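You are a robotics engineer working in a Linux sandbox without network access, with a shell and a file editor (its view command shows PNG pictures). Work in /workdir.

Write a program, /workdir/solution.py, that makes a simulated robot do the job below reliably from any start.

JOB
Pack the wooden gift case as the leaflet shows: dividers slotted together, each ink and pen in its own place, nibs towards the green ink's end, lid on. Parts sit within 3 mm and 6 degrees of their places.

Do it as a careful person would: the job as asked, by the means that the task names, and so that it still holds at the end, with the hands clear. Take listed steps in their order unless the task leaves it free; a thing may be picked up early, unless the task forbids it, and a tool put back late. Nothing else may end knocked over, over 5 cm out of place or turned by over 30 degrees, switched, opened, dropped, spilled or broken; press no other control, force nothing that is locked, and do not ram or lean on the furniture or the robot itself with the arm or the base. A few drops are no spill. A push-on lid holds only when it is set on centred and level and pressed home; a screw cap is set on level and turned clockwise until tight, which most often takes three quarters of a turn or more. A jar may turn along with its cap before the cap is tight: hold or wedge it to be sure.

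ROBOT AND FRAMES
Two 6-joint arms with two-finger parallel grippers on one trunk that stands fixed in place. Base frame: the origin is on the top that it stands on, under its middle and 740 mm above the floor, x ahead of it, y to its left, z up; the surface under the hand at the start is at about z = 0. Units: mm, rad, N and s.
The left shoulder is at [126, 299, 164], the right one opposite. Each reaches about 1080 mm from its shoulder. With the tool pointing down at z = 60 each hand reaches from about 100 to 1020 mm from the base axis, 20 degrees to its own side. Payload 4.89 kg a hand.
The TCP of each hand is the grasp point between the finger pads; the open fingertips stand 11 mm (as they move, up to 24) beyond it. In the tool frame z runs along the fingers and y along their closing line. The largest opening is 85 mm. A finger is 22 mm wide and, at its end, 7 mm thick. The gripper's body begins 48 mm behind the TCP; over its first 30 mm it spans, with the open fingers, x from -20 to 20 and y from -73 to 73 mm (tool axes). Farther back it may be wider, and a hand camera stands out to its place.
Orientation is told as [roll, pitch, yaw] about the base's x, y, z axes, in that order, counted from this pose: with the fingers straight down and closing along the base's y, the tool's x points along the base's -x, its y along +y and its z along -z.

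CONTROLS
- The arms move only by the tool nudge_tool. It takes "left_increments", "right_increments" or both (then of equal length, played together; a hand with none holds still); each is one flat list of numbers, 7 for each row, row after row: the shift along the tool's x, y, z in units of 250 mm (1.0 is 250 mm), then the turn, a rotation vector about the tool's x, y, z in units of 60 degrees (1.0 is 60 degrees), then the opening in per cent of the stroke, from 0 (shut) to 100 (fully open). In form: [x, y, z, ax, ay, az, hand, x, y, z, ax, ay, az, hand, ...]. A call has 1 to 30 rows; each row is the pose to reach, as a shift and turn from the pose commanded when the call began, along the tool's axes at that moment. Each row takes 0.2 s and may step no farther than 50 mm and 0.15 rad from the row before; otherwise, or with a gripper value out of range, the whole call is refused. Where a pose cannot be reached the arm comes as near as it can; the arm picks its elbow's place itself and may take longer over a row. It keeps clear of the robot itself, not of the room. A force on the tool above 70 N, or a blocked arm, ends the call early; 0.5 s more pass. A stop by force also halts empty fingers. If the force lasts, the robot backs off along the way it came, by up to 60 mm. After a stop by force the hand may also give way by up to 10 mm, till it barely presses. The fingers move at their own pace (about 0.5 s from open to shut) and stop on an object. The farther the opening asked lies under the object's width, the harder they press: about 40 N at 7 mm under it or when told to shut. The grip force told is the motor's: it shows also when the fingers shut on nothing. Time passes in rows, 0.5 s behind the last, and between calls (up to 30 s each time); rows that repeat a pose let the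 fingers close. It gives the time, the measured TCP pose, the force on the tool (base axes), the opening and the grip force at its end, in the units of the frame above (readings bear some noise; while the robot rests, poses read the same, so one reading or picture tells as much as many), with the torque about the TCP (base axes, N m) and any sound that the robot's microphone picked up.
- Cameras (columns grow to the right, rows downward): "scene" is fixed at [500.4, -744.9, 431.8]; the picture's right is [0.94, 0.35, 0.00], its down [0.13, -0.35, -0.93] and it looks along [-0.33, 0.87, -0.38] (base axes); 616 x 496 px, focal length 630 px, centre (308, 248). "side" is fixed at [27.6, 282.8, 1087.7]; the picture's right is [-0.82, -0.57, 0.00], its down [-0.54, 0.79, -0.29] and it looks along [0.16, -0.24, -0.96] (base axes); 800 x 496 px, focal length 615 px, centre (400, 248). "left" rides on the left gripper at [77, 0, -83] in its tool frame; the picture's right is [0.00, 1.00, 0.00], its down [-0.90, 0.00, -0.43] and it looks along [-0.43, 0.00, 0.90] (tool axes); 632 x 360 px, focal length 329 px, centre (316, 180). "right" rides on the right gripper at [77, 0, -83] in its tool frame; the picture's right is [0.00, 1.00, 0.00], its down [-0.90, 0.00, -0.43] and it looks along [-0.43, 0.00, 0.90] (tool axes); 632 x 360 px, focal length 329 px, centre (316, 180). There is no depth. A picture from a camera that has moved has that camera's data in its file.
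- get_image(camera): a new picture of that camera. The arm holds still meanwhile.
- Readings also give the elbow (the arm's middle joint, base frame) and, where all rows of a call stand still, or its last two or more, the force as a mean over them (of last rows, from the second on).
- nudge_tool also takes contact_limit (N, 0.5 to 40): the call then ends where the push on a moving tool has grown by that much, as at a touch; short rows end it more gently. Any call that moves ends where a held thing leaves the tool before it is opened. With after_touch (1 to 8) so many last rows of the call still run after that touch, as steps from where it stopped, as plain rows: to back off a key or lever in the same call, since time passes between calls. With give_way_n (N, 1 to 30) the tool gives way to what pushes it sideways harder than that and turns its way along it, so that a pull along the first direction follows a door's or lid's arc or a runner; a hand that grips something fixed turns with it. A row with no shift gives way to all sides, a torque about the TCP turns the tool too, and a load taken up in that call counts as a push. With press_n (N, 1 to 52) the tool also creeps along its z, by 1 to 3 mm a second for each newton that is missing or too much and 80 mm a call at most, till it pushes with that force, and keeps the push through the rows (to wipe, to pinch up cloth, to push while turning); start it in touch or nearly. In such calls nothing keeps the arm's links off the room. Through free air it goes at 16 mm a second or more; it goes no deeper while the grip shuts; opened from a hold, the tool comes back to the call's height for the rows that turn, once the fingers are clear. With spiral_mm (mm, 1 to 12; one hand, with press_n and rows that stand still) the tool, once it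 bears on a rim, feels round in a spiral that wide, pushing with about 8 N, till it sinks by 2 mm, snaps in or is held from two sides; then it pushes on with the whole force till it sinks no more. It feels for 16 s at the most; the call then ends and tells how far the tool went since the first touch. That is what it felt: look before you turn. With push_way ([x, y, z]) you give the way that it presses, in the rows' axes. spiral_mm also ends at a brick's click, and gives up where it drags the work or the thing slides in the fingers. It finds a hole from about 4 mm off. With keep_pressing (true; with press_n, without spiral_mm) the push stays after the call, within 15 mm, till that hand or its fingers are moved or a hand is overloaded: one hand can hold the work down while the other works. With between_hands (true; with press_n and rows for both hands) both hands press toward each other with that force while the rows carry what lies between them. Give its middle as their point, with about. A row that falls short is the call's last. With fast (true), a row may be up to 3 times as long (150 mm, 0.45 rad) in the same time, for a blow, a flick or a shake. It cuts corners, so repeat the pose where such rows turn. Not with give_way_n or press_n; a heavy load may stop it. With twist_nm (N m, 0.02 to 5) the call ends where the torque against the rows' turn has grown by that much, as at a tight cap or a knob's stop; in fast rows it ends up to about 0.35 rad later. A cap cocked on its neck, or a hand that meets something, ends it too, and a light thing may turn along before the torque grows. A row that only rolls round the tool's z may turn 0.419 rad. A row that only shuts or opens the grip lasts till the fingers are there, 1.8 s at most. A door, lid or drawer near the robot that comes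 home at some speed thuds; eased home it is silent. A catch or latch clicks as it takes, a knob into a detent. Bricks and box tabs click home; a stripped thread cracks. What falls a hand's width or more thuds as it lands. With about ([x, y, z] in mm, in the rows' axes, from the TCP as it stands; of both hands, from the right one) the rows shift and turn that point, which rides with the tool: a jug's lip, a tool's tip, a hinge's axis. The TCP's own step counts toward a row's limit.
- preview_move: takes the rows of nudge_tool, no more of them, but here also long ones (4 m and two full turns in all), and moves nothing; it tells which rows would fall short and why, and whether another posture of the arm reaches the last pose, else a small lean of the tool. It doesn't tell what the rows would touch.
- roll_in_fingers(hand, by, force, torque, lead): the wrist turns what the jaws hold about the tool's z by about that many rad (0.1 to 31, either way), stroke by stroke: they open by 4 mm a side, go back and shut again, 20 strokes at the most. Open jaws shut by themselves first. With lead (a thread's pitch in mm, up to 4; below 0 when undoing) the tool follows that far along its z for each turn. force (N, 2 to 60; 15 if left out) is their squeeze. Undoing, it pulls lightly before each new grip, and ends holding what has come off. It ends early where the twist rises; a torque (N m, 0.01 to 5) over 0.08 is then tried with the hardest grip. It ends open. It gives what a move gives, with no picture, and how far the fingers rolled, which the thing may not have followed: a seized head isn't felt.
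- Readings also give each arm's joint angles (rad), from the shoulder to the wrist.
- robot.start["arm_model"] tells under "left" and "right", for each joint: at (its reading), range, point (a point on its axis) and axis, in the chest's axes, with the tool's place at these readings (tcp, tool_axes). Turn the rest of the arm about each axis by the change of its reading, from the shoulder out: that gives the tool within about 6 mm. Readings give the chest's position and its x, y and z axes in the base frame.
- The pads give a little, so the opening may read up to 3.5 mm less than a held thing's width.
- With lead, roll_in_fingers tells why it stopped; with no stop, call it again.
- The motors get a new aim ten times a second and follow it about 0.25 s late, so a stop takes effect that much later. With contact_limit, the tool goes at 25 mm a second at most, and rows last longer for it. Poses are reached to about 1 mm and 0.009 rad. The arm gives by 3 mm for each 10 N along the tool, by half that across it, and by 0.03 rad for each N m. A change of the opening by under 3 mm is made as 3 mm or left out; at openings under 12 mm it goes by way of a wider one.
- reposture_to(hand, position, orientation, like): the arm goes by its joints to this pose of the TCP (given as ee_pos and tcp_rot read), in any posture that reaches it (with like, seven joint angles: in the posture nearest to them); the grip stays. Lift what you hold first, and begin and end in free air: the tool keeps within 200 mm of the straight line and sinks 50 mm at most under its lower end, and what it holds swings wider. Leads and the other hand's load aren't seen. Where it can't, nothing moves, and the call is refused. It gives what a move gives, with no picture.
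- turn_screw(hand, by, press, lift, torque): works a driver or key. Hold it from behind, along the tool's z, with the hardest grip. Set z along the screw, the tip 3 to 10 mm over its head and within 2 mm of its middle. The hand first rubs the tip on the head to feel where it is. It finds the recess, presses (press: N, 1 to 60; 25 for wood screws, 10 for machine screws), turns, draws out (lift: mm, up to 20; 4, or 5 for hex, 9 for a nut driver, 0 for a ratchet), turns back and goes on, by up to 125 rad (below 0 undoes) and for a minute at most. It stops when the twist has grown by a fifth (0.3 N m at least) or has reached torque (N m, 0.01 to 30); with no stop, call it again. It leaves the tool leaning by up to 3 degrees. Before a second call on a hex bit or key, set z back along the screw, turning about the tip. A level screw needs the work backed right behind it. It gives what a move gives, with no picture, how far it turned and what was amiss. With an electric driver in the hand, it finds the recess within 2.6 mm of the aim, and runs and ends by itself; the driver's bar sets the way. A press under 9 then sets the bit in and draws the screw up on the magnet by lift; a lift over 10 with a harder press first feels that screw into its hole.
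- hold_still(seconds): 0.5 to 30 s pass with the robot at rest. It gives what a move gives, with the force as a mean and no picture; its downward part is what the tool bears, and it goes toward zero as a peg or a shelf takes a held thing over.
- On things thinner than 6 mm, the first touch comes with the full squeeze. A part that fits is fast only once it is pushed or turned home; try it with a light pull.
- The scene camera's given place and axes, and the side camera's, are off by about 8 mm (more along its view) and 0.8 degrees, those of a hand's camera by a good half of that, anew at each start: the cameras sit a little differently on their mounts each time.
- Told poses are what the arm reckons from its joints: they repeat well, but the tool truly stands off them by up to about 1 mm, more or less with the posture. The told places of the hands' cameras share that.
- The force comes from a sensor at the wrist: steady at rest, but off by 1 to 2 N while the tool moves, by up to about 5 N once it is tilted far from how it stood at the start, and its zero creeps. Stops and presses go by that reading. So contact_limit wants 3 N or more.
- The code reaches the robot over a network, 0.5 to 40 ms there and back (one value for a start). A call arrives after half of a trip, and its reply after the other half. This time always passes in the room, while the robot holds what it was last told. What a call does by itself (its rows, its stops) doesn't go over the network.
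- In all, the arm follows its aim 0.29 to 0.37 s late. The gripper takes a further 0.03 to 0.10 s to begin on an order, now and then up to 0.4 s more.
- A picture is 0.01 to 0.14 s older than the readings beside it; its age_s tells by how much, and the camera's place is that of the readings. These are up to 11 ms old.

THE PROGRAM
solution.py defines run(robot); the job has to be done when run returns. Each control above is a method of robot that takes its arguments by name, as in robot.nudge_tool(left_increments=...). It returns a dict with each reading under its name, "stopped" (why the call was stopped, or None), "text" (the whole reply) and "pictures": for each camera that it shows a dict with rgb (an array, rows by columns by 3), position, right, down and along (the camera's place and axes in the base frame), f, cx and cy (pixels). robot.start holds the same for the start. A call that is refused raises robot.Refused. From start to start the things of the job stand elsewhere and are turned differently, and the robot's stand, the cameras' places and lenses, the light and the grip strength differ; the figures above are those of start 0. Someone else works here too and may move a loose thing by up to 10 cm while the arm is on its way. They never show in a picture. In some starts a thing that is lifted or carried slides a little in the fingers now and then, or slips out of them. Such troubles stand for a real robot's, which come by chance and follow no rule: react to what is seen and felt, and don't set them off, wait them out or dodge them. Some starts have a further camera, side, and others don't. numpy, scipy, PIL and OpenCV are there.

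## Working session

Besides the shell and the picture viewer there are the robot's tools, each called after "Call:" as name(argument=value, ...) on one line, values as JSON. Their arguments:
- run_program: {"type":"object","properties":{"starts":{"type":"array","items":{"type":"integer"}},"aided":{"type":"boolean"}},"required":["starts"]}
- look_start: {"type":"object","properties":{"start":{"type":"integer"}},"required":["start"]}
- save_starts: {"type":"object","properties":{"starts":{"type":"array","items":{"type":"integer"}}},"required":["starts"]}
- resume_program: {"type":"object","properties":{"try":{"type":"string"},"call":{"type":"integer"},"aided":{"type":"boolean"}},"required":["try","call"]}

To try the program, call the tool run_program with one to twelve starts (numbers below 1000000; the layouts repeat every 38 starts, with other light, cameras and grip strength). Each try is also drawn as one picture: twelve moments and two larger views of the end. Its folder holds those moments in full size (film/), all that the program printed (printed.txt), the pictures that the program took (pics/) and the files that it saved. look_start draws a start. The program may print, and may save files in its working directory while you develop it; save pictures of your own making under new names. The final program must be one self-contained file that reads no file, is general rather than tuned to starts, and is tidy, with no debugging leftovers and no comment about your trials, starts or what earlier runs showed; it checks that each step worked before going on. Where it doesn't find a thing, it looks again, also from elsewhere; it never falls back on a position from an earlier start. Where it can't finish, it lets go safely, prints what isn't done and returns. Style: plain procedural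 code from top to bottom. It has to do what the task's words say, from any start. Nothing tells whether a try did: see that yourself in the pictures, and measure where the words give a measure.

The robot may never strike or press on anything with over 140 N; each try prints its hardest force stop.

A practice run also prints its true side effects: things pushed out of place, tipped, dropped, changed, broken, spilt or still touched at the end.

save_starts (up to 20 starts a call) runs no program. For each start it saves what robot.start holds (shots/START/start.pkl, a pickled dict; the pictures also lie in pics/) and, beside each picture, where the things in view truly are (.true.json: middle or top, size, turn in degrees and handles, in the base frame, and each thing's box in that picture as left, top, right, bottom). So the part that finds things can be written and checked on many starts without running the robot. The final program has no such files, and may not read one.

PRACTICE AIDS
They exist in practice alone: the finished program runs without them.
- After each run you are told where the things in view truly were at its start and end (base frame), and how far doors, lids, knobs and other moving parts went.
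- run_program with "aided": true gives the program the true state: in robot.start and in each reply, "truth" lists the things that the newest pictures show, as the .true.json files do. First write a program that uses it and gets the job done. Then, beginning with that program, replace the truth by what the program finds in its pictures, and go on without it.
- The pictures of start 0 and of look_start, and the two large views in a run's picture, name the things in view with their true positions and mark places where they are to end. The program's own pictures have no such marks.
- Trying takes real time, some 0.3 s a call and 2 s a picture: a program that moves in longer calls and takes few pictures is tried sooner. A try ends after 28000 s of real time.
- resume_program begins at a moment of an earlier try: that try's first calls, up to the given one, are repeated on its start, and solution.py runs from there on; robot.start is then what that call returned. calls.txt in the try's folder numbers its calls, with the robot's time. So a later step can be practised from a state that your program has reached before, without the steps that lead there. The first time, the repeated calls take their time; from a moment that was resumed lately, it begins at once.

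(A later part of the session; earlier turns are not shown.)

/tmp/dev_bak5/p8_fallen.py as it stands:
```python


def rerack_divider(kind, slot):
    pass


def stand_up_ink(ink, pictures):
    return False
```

View /workdir/view/a.png

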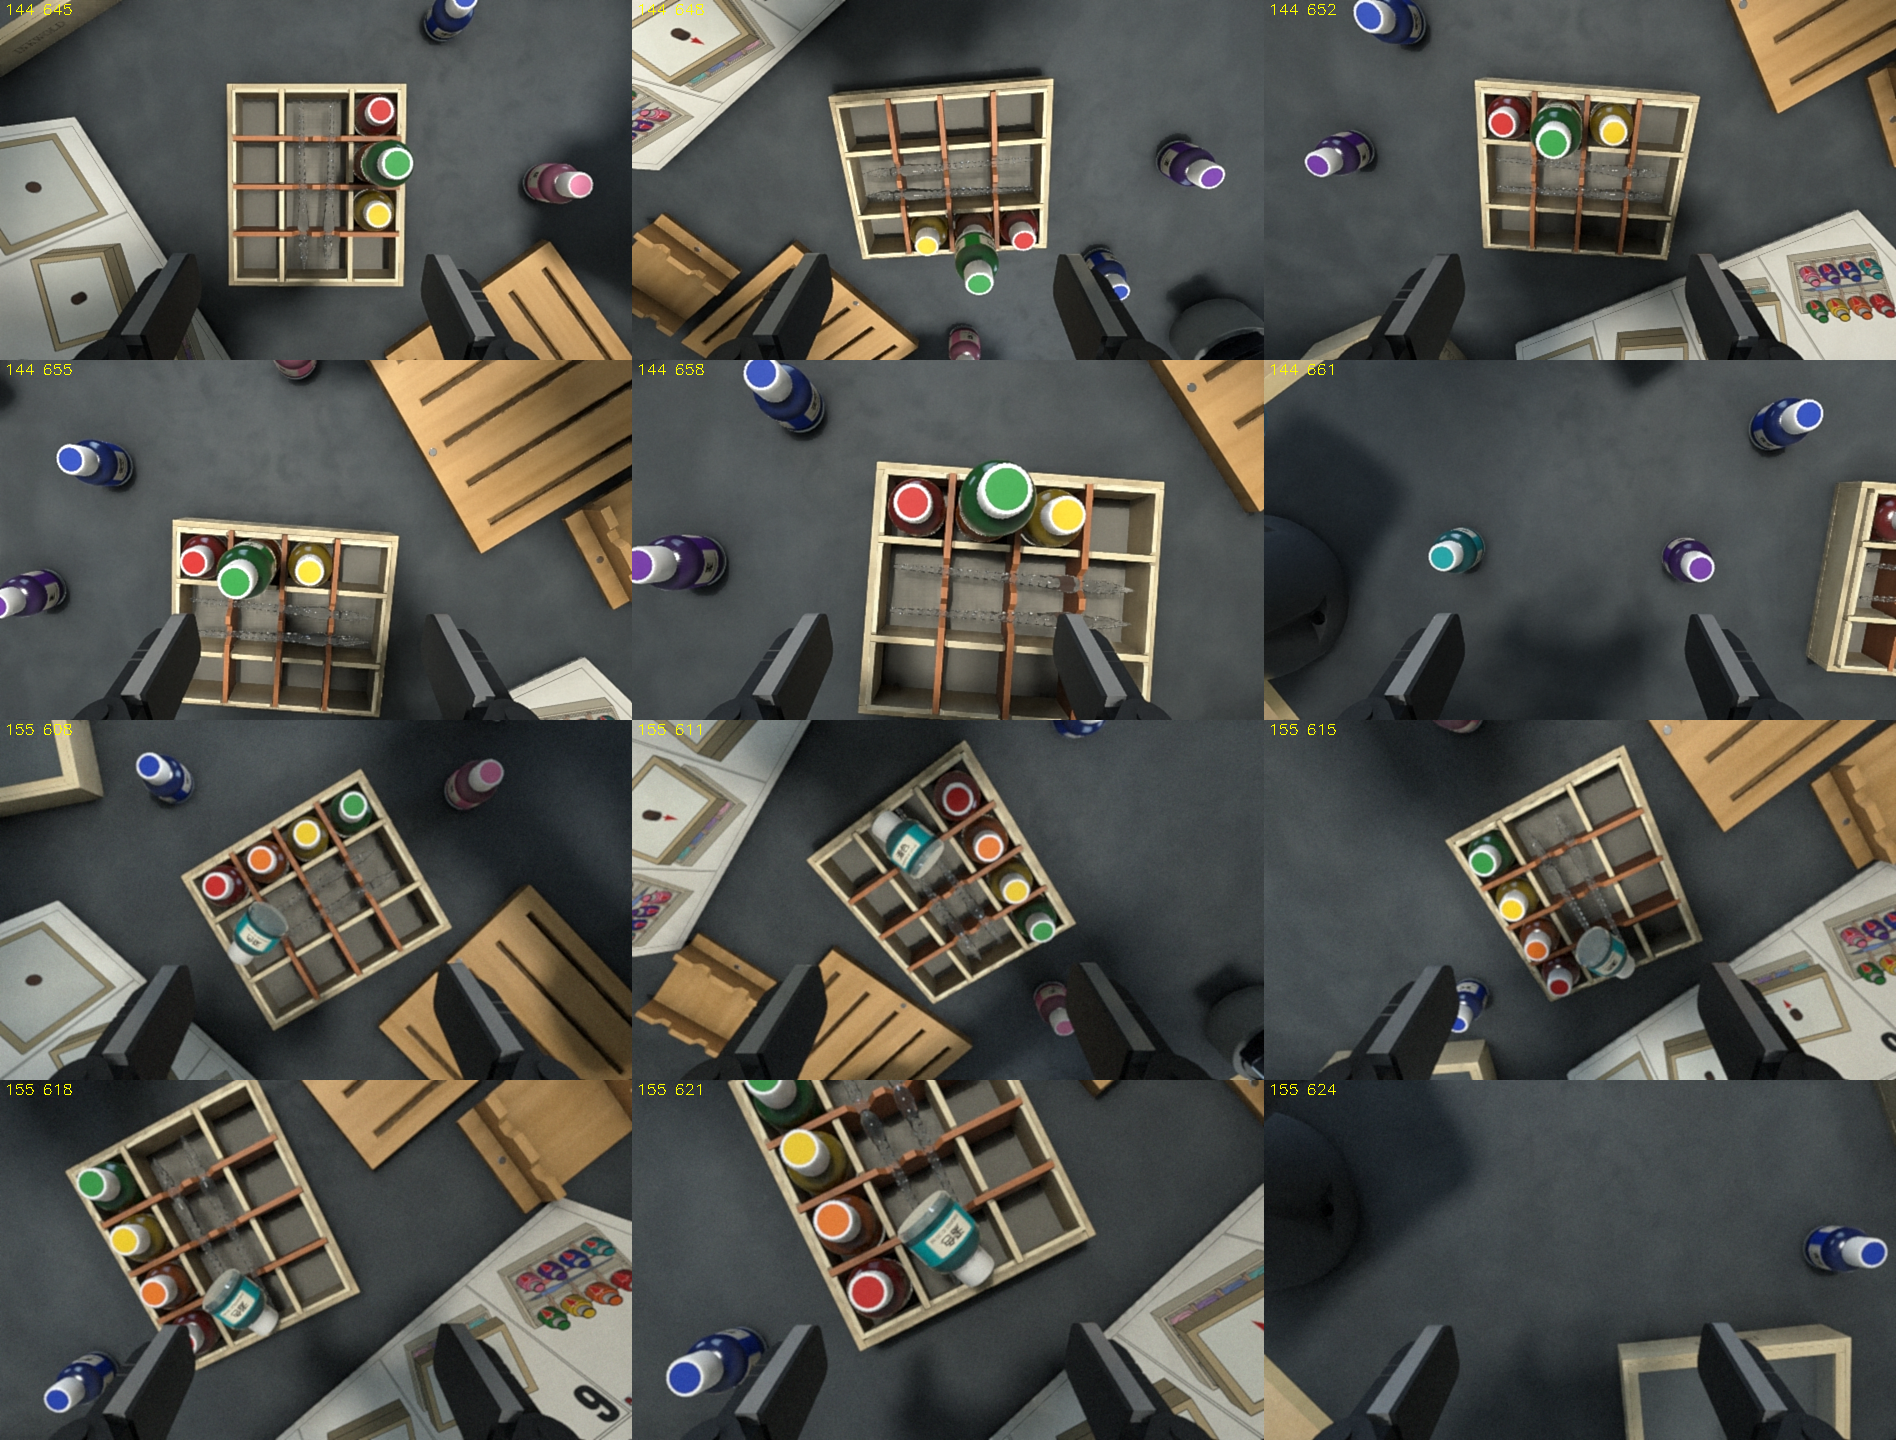

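```bash
cd /workdir && ls && wc -l dev/p*.py && cat dev/p8_fallen.py
```

```text
__pycache__
build.sh
dev
pics
runs
shots
solution.py
start0
tools
view
    49 dev/p0_head.py
    99 dev/p1_arm.py
   183 dev/p2_move.py
   115 dev/p3_see.py
   308 dev/p4_find.py
   186 dev/p4z_fallen.py
   136 dev/p5_plan.py
   175 dev/p6_survey.py
   412 dev/p7_task.py
   303 dev/p8_fallen.py
    67 dev/p9_run.py
  2033 total


# ---------------------------------------------------------------- taking up what has fallen over
# One hand pinches the lying thing from above and passes it to the other, which takes it as it is to stand.

MEETINGS = [(vec(x, y, 250), spin) for spin in (0, 0.4, -0.4, 0.8, -0.8) for x in (330, 270, 390) for y in (0, 80, -80)]
LYING_BOTTLE = vec(CAP_TOP / 2, BOTTLE_RADIUS, BOTTLE_RADIUS)


def ground(points):
    """How high the things that are known to stand on the table reach at these points."""
    blocks = [(now.case, (0, 0), CASE.half, LINER_TOP), (now.lid, (0, 0), LID.half, LID.top),
              (now.rack, (0, 0), RACK.half, RACK.top), (now.rest, (0, 0), REST.half, REST.top)]
    blocks += [(now.rack, (0, slot), (92, 3), RACKED_TOP) for slot in now.racked]
    blocks += [(now.rest, (48 * side, 0), (5, 50), 28) for side in (-1, 1)]
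    blocks += [(now.rest, (0, 22 * side), (110, 6), 28) for side in (-1, 1)]
    blocks += [(vec(0, 0, 0), place[:2], BOTTLE_RADIUS, CAP_TOP) for place in now.inks.values()]
    blocks += [(vec(0, 0, 0), place[:2], 70, 200) for place in (*ARM_BASE.values(), POLE[0])]
    return np.max([top * np.all(np.abs(to_local(place, points)[:, :2] - middle) < half, axis=1)
                   for place, middle, half, top in blocks], axis=0)


def fingers_fit(frame, size, along):
    """Whether the fingers have room on both sides of a lying thing; size is half its length, width and height."""
    spots = np.array([[along + x, side * (size[1] + out), 6 * (out > 14) - size[2] / 2]
                      for x in (-12, -4, 4, 12) for side in (-1, 1) for out in (2, 6, 10, 14, 17, 21)])
    spots = frame[0] + spots @ frame[1].T
    return np.all(ground(spots) < spots[:, 2] + 3)


def heading_of(frame):
    return np.arctan2(frame[1][1, 0], frame[1][0, 0])


def way_clear(frame, size, alongs):
    """The shortest lengthwise shift that takes a lying thing over level ground to where the fingers fit,
    and whether they have room to push it there from behind."""
    def runs_into_something(low, high, width, step):
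        underside = np.mgrid[low:high:40j, -width:width:6j, -size[2]:-size[2]:1j].reshape(3, -1).T
        points = frame[0] + step + underside @ frame[1].T
        return np.any(ground(points) > points[:, 2] + 5)

    ways = []
    for way in (-1, 1):
        run, behind = 0, True
        for shift in way * np.arange(0, 130, 4):
            step = shift * about_z(heading_of(frame))[:, 0]
            behind = behind and not runs_into_something(-way * size[0], -way * (size[0] + 30), 7, step)
            if runs_into_something(-size[0], size[0], 0.8 * size[1], step):
                break
            run = run + 1 if any(fingers_fit((frame[0] + step, frame[1]), size, along) for along in alongs) else 0
            if run == 3:
                ways.append((abs(shift) - 60 * behind, shift, behind))
                break
    if not ways:
        raise Trouble("it lies where the fingers have no room")
    return min(ways)[1:]


def push_clear(frame, size, alongs):
    """Pushes a lying thing out from between its neighbours with the shut fingertips, from behind or from on top."""
    shift, behind = way_clear(frame, size, alongs)
    spot = (size[0] + 17, -size[2] / 2) if behind else (size[0] / 2, size[2])
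    start = shifted(frame, -np.sign(shift) * spot[0], 0, spot[1])[0], about_z(heading_of(frame))
    end = shifted(start, shift + 6 * np.sign(shift) if behind else 1.6 * shift)      # on top they also slide over it
    say("push", shift, behind)
    grips = [(10 * abs(lean), grip(0, 0, 0, lean, yaw)) for lean in LEANS for yaw in (0, np.pi)]
    plan = plan_move(grips, [start], [end])
    pose = tool_for(plan.held, start)
    hover(plan.hand, pose, 0)
    go(plan.hand, *raised(pose, 25))
    short = feel_way(plan.hand, [raised(pose, -6)], 2, 5) - 6
    say("behind", short, read(plan.hand, "force"))
    if short < (2 if behind else 10):
        go(plan.hand, *raised(now.aim[plan.hand], 0.8 if behind else -1.5))
        feel_way(plan.hand, [(now.aim[plan.hand][0] + end[0] - start[0], pose[1])], 4, 12)
    let_go(plan.hand, 0)


def backed(pose, distance=120.0):
    return pose[0] - distance * pose[1][:, 2], pose[1]


def choose_meeting(giver, given, taken):
    """The best poses at which both hands hold one thing, each leaning in from its own side, with these grips."""
    hands, best = (giver, other_hand(giver)), Record(cost=np.inf)
    down, apart = unit(given[1][2] + taken[1][2]), unit(given[1][2] - taken[1][2])
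    for point, spin in MEETINGS:
        way = about_z(spin) @ vec(0, -SIDE[giver], 0)
        frame = point, np.column_stack([-UP, way, np.cross(way, UP)]) @ np.array([down, apart, np.cross(down, apart)])
        poses = tool_for(given, frame), tool_for(taken, frame)
        shapes = [arm_shape(hand, *pose) for hand, pose in zip(hands, poses)]
        if None not in shapes and gap(shapes[0].gripper, shapes[1].gripper) > 15:
            room, mark = np.min([ease(hand, backed(pose, distance), all_balls(other)[:-len(HAND_BALLS)])
                                 for hand, pose, other in zip(hands, poses, shapes[::-1])
                                 for distance in (0, 60, 120)], axis=0)
            if room > 3 and (25 - mark) / 4 < best.cost:
                best = Record(cost=(25 - mark) / 4, giver=giver, taken=taken, poses=poses)
    return best


def hand_over(meeting, given, width, shape):
    """Passes a thing to the other hand, where it is this wide. Gives its frame in that hand; None if it missed."""
    giver, taker, taken, (giving, taking) = meeting.giver, other_hand(meeting.giver), meeting.taken, meeting.poses
    take_turn(taker)
    now.opening[taker] = width + 45
    travel(taker, *backed(taking))
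    travel(giver, *giving)
    taking = tool_for(taken, frame_of(giver, given))
    go(taker, *backed(taking, 40), step=20)
    if feel_way(taker, [taking], 4, 8) > 2 or abs(set_jaws(taker, 0) - width) > 3.5:
        set_jaws(taker, width + 45)
        go(taker, *backed(taking), step=20)
        park(taker)
        return None
    held = held_as(taker, frame_of(giver, given))[0] * [1, 0, 1], taken[1]
    now.load[giver], now.load[taker] = None, moved_balls(shape, held)
    set_jaws(giver, read(giver, "gripper_width") + 16)
    go(giver, *backed(giving), step=15)
    return held


def lay_down(hand, held, size, near):
    """Lays a pinched thing on a free strip of the table. It may have swung down, so it is lowered from high up."""
    strip = np.mgrid[-1:1:20j, -1:1:7j, 0:0:1j].reshape(3, -1).T * (size + 28)
    places = []
    for spot, spin in product(free_spots(size[1] + 28, near), SPINS[::2]):
        points = spot + strip @ about_z(spin).T
        if not ground(points).any() and gap(np.pad(points, ((0, 0), (0, 1))), now.tall_things) > 0:
            places.append((spot + size[2] * UP, about_z(spin)))
    plan = choose_move([(0, held)], places[:40], places[:40], [hand]) if places else Record(cost=np.inf)
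    if plan.cost == np.inf:
        raise Trouble("there is no free strip to lay it on")
    pose = tool_for(held, places[plan.goal])
    take_turn(hand, plan.heading)
    travel(hand, *raised(pose, 2 * size[0] + 20))
    set_down(hand, pose[0][2])
    now.lost_at = places[plan.goal][0]


def within(outer, inner):
    """A frame that is given within another one, as seen from where that one is given."""
    return outer[0] + outer[1] @ inner[0], outer[1] @ inner[1]


def take_lying(frame, size, holds, grips, goals, width, shape):
    """Takes up a lying thing so that it can go to one of the goals. Gives the plan for that and its frame in the hand.
    Each hold is a place along it to pinch, and the frame that it has for standing, seen from its lying frame."""
    free = [(along, standing) for along, standing in holds if fingers_fit(frame, size, along)]
    if not free:
        push_clear(frame, size, [along for along, _ in holds])
        raise Trouble("it had to be pushed clear of its neighbours")
    options = []
    for giver in HANDS:
        second = choose_move(grips, goals, goals, [other_hand(giver)])
        for (along, standing), yaw in product(free, (0, np.pi)):
            pinches = [(15 * abs(lean), grip(along, 0, -7 - size[2] / 2, lean, yaw)) for lean in LEANS]
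            first = choose_move(pinches, [frame], [frame], [giver])
            if first.cost + second.cost < np.inf:
                meeting = choose_meeting(giver, within(first.held, standing), second.held)
                options.append((first, meeting, second, standing))
    options = [(sum(plan.cost for plan in option[:3]), *option) for option in options if option[1].cost < np.inf]
    if not options:
        raise Trouble("it lies where the hands cannot take it up")
    _, first, meeting, second, standing = min(options, key=lambda option: option[0])
    say("take", first.hand, first.cost, meeting.cost, second.cost, tool_angles(first.held[1].T)[1], tool_angles(second.held[1].T)[1])
    take_turn(first.hand, first.heading)
    hover(first.hand, tool_for(first.held, frame), 2 * size[1] + 12)
    pinched = pick_up(first, frame, 2 * size[1], moved_balls(shape, standing), slack=6.5 + size[2] / 4)
    try_travel(first.hand, *raised(now.aim[first.hand], 1.4 * size[0]))      # its far end may swing down
    held = hand_over(meeting, within(pinched, standing), width, shape)
    if held is None:
        lay_down(first.hand, pinched, size, frame[0])
        raise Trouble("the other hand could not take it over")
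    now.taken_from = tool_for(held, goals[second.goal])
    take_turn(second.hand, second.heading)
    return second, held


def three_views(target, hands=HANDS):
    hand = best_viewer(target, 280, hands)
    now.opening[hand], yaw = 85, tool_angles(now.aim[hand][1])[0]
    pictures = [look_at(hand, target, 280, slant, yaw + turn + ROUND_ABOUT)
                for turn, slant in ((0, 0.05), (1.5, 0.4), (-1.5, 0.4))]
    if pictures.count(None) > 1:
        raise Trouble("the place where it fell cannot be looked at")
    return [picture for picture in pictures if picture is not None]


def free_spots(radius, near):
    """Places on the table, in both hands' reach, that have this much room round them; the nearest come first."""
    disc = np.vstack([share * radius * CIRCLE for share in (0.3, 0.65, 1)])
    spots = [vec(x, y, 0) for x in range(200, 500, 20) for y in range(-400, 200, 20)]
    spots = [spot for spot in spots
             if not ground(spot + disc).any() and gap(np.append(spot, radius)[None], now.tall_things) > 0]
    if not spots:
        raise Trouble("there is no free spot to put it")
    return sorted(spots, key=lambda spot: np.hypot(*(spot - near)[:2]))


def take_fallen_divider(kind, slot, grips, seats):
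    """Looks from three sides for a divider that has fallen, and takes it up; None if none is seen."""
    target = (frame_at(now.rack, 0, slot)[0] if now.lost_at is None else now.lost_at) * [1, 1, 0] + RACK.top * UP
    pictures, half = three_views(target), DIVIDERS[kind].half
    for other in now.racked:
        pictures = [without(picture, vec(-92, -3, RACK.top), vec(92, 3, RACKED_TOP + 1), frame_at(now.rack, 0, other))
                    for picture in pictures]
    say("truth", [(to_local(now.rack, np.array(k["centre"])).round().tolist(), round(wrap(k["yaw"] - np.degrees(now.rack[2]), 180)), k["tilt"]) for k in now.robot.last if kind in k["name"] and np.hypot(*(np.array(k["centre"]) - target)[:2]) < 60])
    outside = [without_box(picture, CASE, now.case, 2) for picture in pictures]
    upright = find_standing_divider(outside, kind, slot, target)
    frame = None if upright and now.lost_at is None else find_lying_divider(pictures, kind, target)
    if frame is None and upright is None:
        return None
    if frame is None:
        now.lost_at = upright[0]        # should this grip fail, a lying one is looked for first
        return take_standing_divider(kind, upright, grips, seats)
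    roll = np.arcsin(frame[1][2, 1])
    say("lies", to_local(now.rack, frame[0]), np.degrees(heading_of(frame) - now.rack[2]), frame[1][2])
    now.lost_at, frame = frame[0], (frame[0], frame[1] @ turned([-roll * (abs(roll) < 0.2), 0, 0]))
    holds = [(end * (half - 13), (vec(0, DIVIDER_HEIGHT / 2, 0), np.array([[end, 0, 0], [0, 0, 1], [0, -end, 0]])))
             for end in (-1, 1)]
    plan, held = take_lying(frame, vec(half, DIVIDER_HEIGHT / 2, 2), holds, grips, seats, 4, divider_balls(kind))
    homes = [tool_for(held, frame_at(now.rack, 0, slot, RACKED_TOP, turn)) for turn in (0, np.pi)]
    now.taken_from, now.lost_at = max(homes, key=lambda pose: clearance(plan.hand, *pose)), None
    return plan, held


def sight_lying_bottle(ink, pictures):
    """The frame of this bottle if the pictures show it lying, measured anew from right above it; else None."""
    def height_at(point):
        return SHELF + 14 if over_case(point) else BOTTLE_RADIUS

    sightings = [find_lying_bottle(picture, ink, below(picture), 300, BOTTLE_RADIUS) for picture in pictures]
    for mark, (middle, _) in sorted(sightings, key=lambda found: -found[0])[:2]:
        picture = look_at(best_viewer(middle, 220), middle, 220, 0) if mark > 0.2 else None
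        if picture is not None:
            mark, (middle, axes) = find_lying_bottle(picture, ink, middle, 90, height_at(middle))
            if mark > 0.45:
                return vec(middle[0], middle[1], height_at(middle)), axes
    return None


def lay_beside_case(frame):
    """Pinches a bottle that lies on top of the dividers and lays it on the table."""
    grips = [(15 * abs(lean), grip(-6, 0, SHELF - frame[0][2], lean, yaw)) for lean in LEANS[:5] for yaw in (0, np.pi)]
    plan = plan_move(grips, [frame], [frame])
    hover(plan.hand, tool_for(plan.held, frame), 2 * BOTTLE_RADIUS + 14)
    held = pick_up(plan, frame, 2 * BOTTLE_RADIUS, balls(vec(-9, 0, 0), vec(9, 0, 0), 19, 2), slack=12)
    lay_down(plan.hand, held, LYING_BOTTLE, frame[0])


def stand_up_ink(ink, pictures):
    """Looks for this bottle lying on its side and stands it on a free spot. Tells whether it was found."""
    frame = sight_lying_bottle(ink, pictures)
    if frame is None:
        return False
    if over_case(frame[0]):
        say("oncase", frame[0], np.degrees(heading_of(frame)), [(k["centre"], k["yaw"], k["tilt"]) for k in now.robot.last if ink + " ink" in k["name"]])
        lay_beside_case(frame)
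        raise Trouble("it had to be taken off the case")
    now.lost_at, _ = frame[0], now.inks.pop(ink, None)
    say("lies", frame[0], np.degrees(heading_of(frame)), [(k["centre"], k["yaw"], k["tilt"]) for k in now.robot.last if ink + " ink" in k["name"]])
    goals = [(spot + CAP_TOP * UP, about_z(spin))
             for spot in free_spots(50, vec(340, -60, 0))[:30:3] for spin in SPINS[::3]]
    holds = [(-11, (vec(CAP_TOP / 2, 0, 0), np.array([[0, 0, 1], [0, -1, 0], [1, 0, 0]])))]
    plan, _ = take_lying(frame, LYING_BOTTLE, holds, [(0, grip(0, -5, -11, 0))], goals, 21.5, BOTTLE_BALLS)
    put_back(plan.hand)
    now.inks[ink], now.lost_at = goals[plan.goal][0], None
    return True


def move_to_table(top, opening, radius, shape):
    """Takes a bottle by its cap, or the lid by its knob of the same size, to a free spot. Tells which hand did."""
    sources = [(top, about_z(spin)) for spin in SPINS]
    goals = [(spot + CAP_TOP * UP, about_z(spin)) for spot in free_spots(radius, top)[:40:8] for spin in SPINS[::2]]
    plan = plan_move([(10 * abs(lean), grip(0, -7, -14, lean)) for lean in LEANS[:5]], sources, goals)
    hover(plan.hand, tool_for(plan.held, sources[plan.source]), opening)
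    held = pick_up(plan, sources[plan.source], 22, shape, slack=7)
    now.lost_at, now.taken_from = goals[plan.goal][0], tool_for(held, goals[plan.goal])
    put_back(plan.hand)
    return plan.hand


def take_off_case(ink):
    """Moves this bottle to the table if it has landed upright on top of the dividers or in a wrong place."""
    caps = [(picture, cap.middle) for picture in three_views(frame_at(now.case, z=CAP_TOP)[0])
            for cap in find_caps(picture, CAP_TOP + 20) if cap.ink == ink]
    say("truth", [(np.round(k["centre"], 1), k["yaw"], k["tilt"]) for k in now.robot.last if ink + " ink" in k["name"]], crossing(caps) if len(caps) > 1 else None)
    top = crossing(caps) if len(caps) > 1 else None
    if top is not None and over_case(top) and 45 < top[2] < 100:
        move_to_table(top, 36, 50, BOTTLE_BALLS)


def fetch_lid():
    """Takes the lid by its knob from wherever it lies, even aslant, and lays it on a free part of the table."""
    target = now.lost_at * [1, 1, 0] + KNOB_TOP * UP
    mark, middle = find_knob(three_views(target, [now.knob.hand]), now.knob.colour, target)
    if mark < 0.3:
        raise Trouble("its knob is not seen")
    now.lid = vec(-900, 0, 0)       # it no longer takes up its first place
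    hand = move_to_table(middle + 9 * UP, 44, 140, LID_BALLS)
    now.lid, now.lost_at = now.lost_at * [1, 1, 0], None
    now.lid, _ = look_for(hand, LID, now.lid)
```

```bash
cd /workdir && cat tools/ed.py && grep -n "def find_caps" -A45 dev/p4_find.py && grep -n "def crossing" -A16 dev/p*.py
```

```text
def sub(f,a,b,new):
    f='/workdir/dev/'+f; s=open(f).read(); i=s.index(a); j=s.index(b,i) if b else len(s); open(f,'w').write(s[:i]+new+s[j:])
def rep(f,a,b):
    f='/workdir/dev/'+f; s=open(f).read(); assert s.count(a)==1,(f,a,s.count(a)); open(f,'w').write(s.replace(a,b))
252:def find_caps(picture, height=CAP_TOP):
253-    """Every upright bottle's cap that the picture shows, but for those that are printed on the leaflet."""
254-    place, pitch = below(picture), max(0.6, (camera_pose(picture)[0][2] - height) / 400)
255-    half = vec(340, 520) * pitch
256-    view = level_view(picture, picture.rgb * picture.free[..., None], place, height, half, pitch)
257-    white = view.min(axis=2)
258-    tint = 1 - (white + 10) / (view.max(axis=2) + 10)
259-
260-    def around(image, radius, every):
261-        return np.array([np.roll(image, np.round(radius / pitch * way[:2]).astype(int), (1, 0))
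262-                         for way in CIRCLE[::every]])
263-
264-    ring = np.median(around(cv2.dilate(white, np.ones((3, 3))), DISC_RADIUS + 1, 2), axis=0)
265-    ring_tint = np.sort(around(cv2.erode(tint, np.ones((3, 3))), DISC_RADIUS + 1, 2), axis=0)[-2]
266-    marks = np.minimum((ring - around(white, 5.5, 3).max(axis=0)) / (ring + 30),
267-                       around(tint, 5.5, 3).min(axis=0) - ring_tint)
268-    marks = cv2.GaussianBlur(marks, (0, 0), 1.0)
269-    caps = []
270-    for row, column in np.argwhere((marks > 0.08) & (marks == cv2.dilate(marks, np.ones((21, 21))))):
271-        shift = (vec(column, row) - np.array(marks.shape[::-1]) // 2) * pitch
272-        cap = fit_cap(picture, vec(*(place[:2] + shift), height))
273-        if cap and cap.ink and gap(balls(picture.position, cap.middle * [1, 1, 0], 0, 20), now.tall_things) > 0:
274-            caps.append(cap)
275-    return caps
276-
277-
278-DIVIDER_HEIGHT = 29.0
279-DIVIDERS = {"long": Record(half=89.5, cuts=[(x, 7.5) for x in (-44, 0, 44)], liner=76),
280-            "notched": Record(half=77.5, cuts=[(x, -7.5) for x in (-32, 32)], liner=88)}
281-
282-
283-def wood_image(picture, kind):
284-    """An image in which this kind of divider is brighter than both the rack and the table."""
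285-    red, green, blue = np.moveaxis(cv2.GaussianBlur(picture.rgb, (0, 0), 0.7) + 12, 2, 0)
286-    return green * blue / red if kind == "long" else 100 * (red / green) ** 2.5
287-
288-
289-def top_image(picture, kind):
290-    """An image in which a standing divider's lit top stands out from its own sides as well."""
291-    return np.log(wood_image(picture, kind)) + np.log(picture.grey + 12) * (kind == "notched")
292-
293-
294-def divider_shift(picture, kind, frame):
295-    """How far a divider stands along its slot from this frame; None unless its top and both of its ends show."""
296-    half, image = DIVIDERS[kind].half, top_image(picture, kind)
297-
dev/p4z_fallen.py:165:def crossing(sightings):
dev/p4z_fallen.py-166-    """The point where sight lines meet, each given by a picture and a point on it."""
dev/p4z_fallen.py-167-    eyes = np.array([camera_pose(picture)[0] for picture, _ in sightings])
dev/p4z_fallen.py-168-    across = [np.eye(3) - np.outer(way, way) for way in unit([point for _, point in sightings] - eyes)]
dev/p4z_fallen.py-169-    return np.linalg.solve(sum(across), sum(flat @ eye for flat, eye in zip(across, eyes)))
dev/p4z_fallen.py-170-
dev/p4z_fallen.py-171-
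dev/p4z_fallen.py-172-def find_knob(pictures, colour, target):
dev/p4z_fallen.py-173-    """A mark and the middle of the lid's knob: a patch of its colour that all pictures see at one spot in space."""
dev/p4z_fallen.py-174-    def likeness(picture):
dev/p4z_fallen.py-175-        tint = np.log((cv2.GaussianBlur(picture.rgb, (0, 0), 1.0) + 6) / (colour + 6))
dev/p4z_fallen.py-176-        return np.exp(-tint.var(axis=2) / 0.004).astype(np.float32)
dev/p4z_fallen.py-177-
dev/p4z_fallen.py-178-    def marks_of(*views):
dev/p4z_fallen.py-179-        rings = [np.mean([patch(*(20 * way[:2]), 10, 10) for way in CIRCLE[::3]], axis=0) for patch in views]
dev/p4z_fallen.py-180-        return np.mean([np.nan_to_num(patch(0, 0, 22, 22) - ring) for patch, ring in zip(views, rings)], axis=0)
dev/p4z_fallen.py-181-
```

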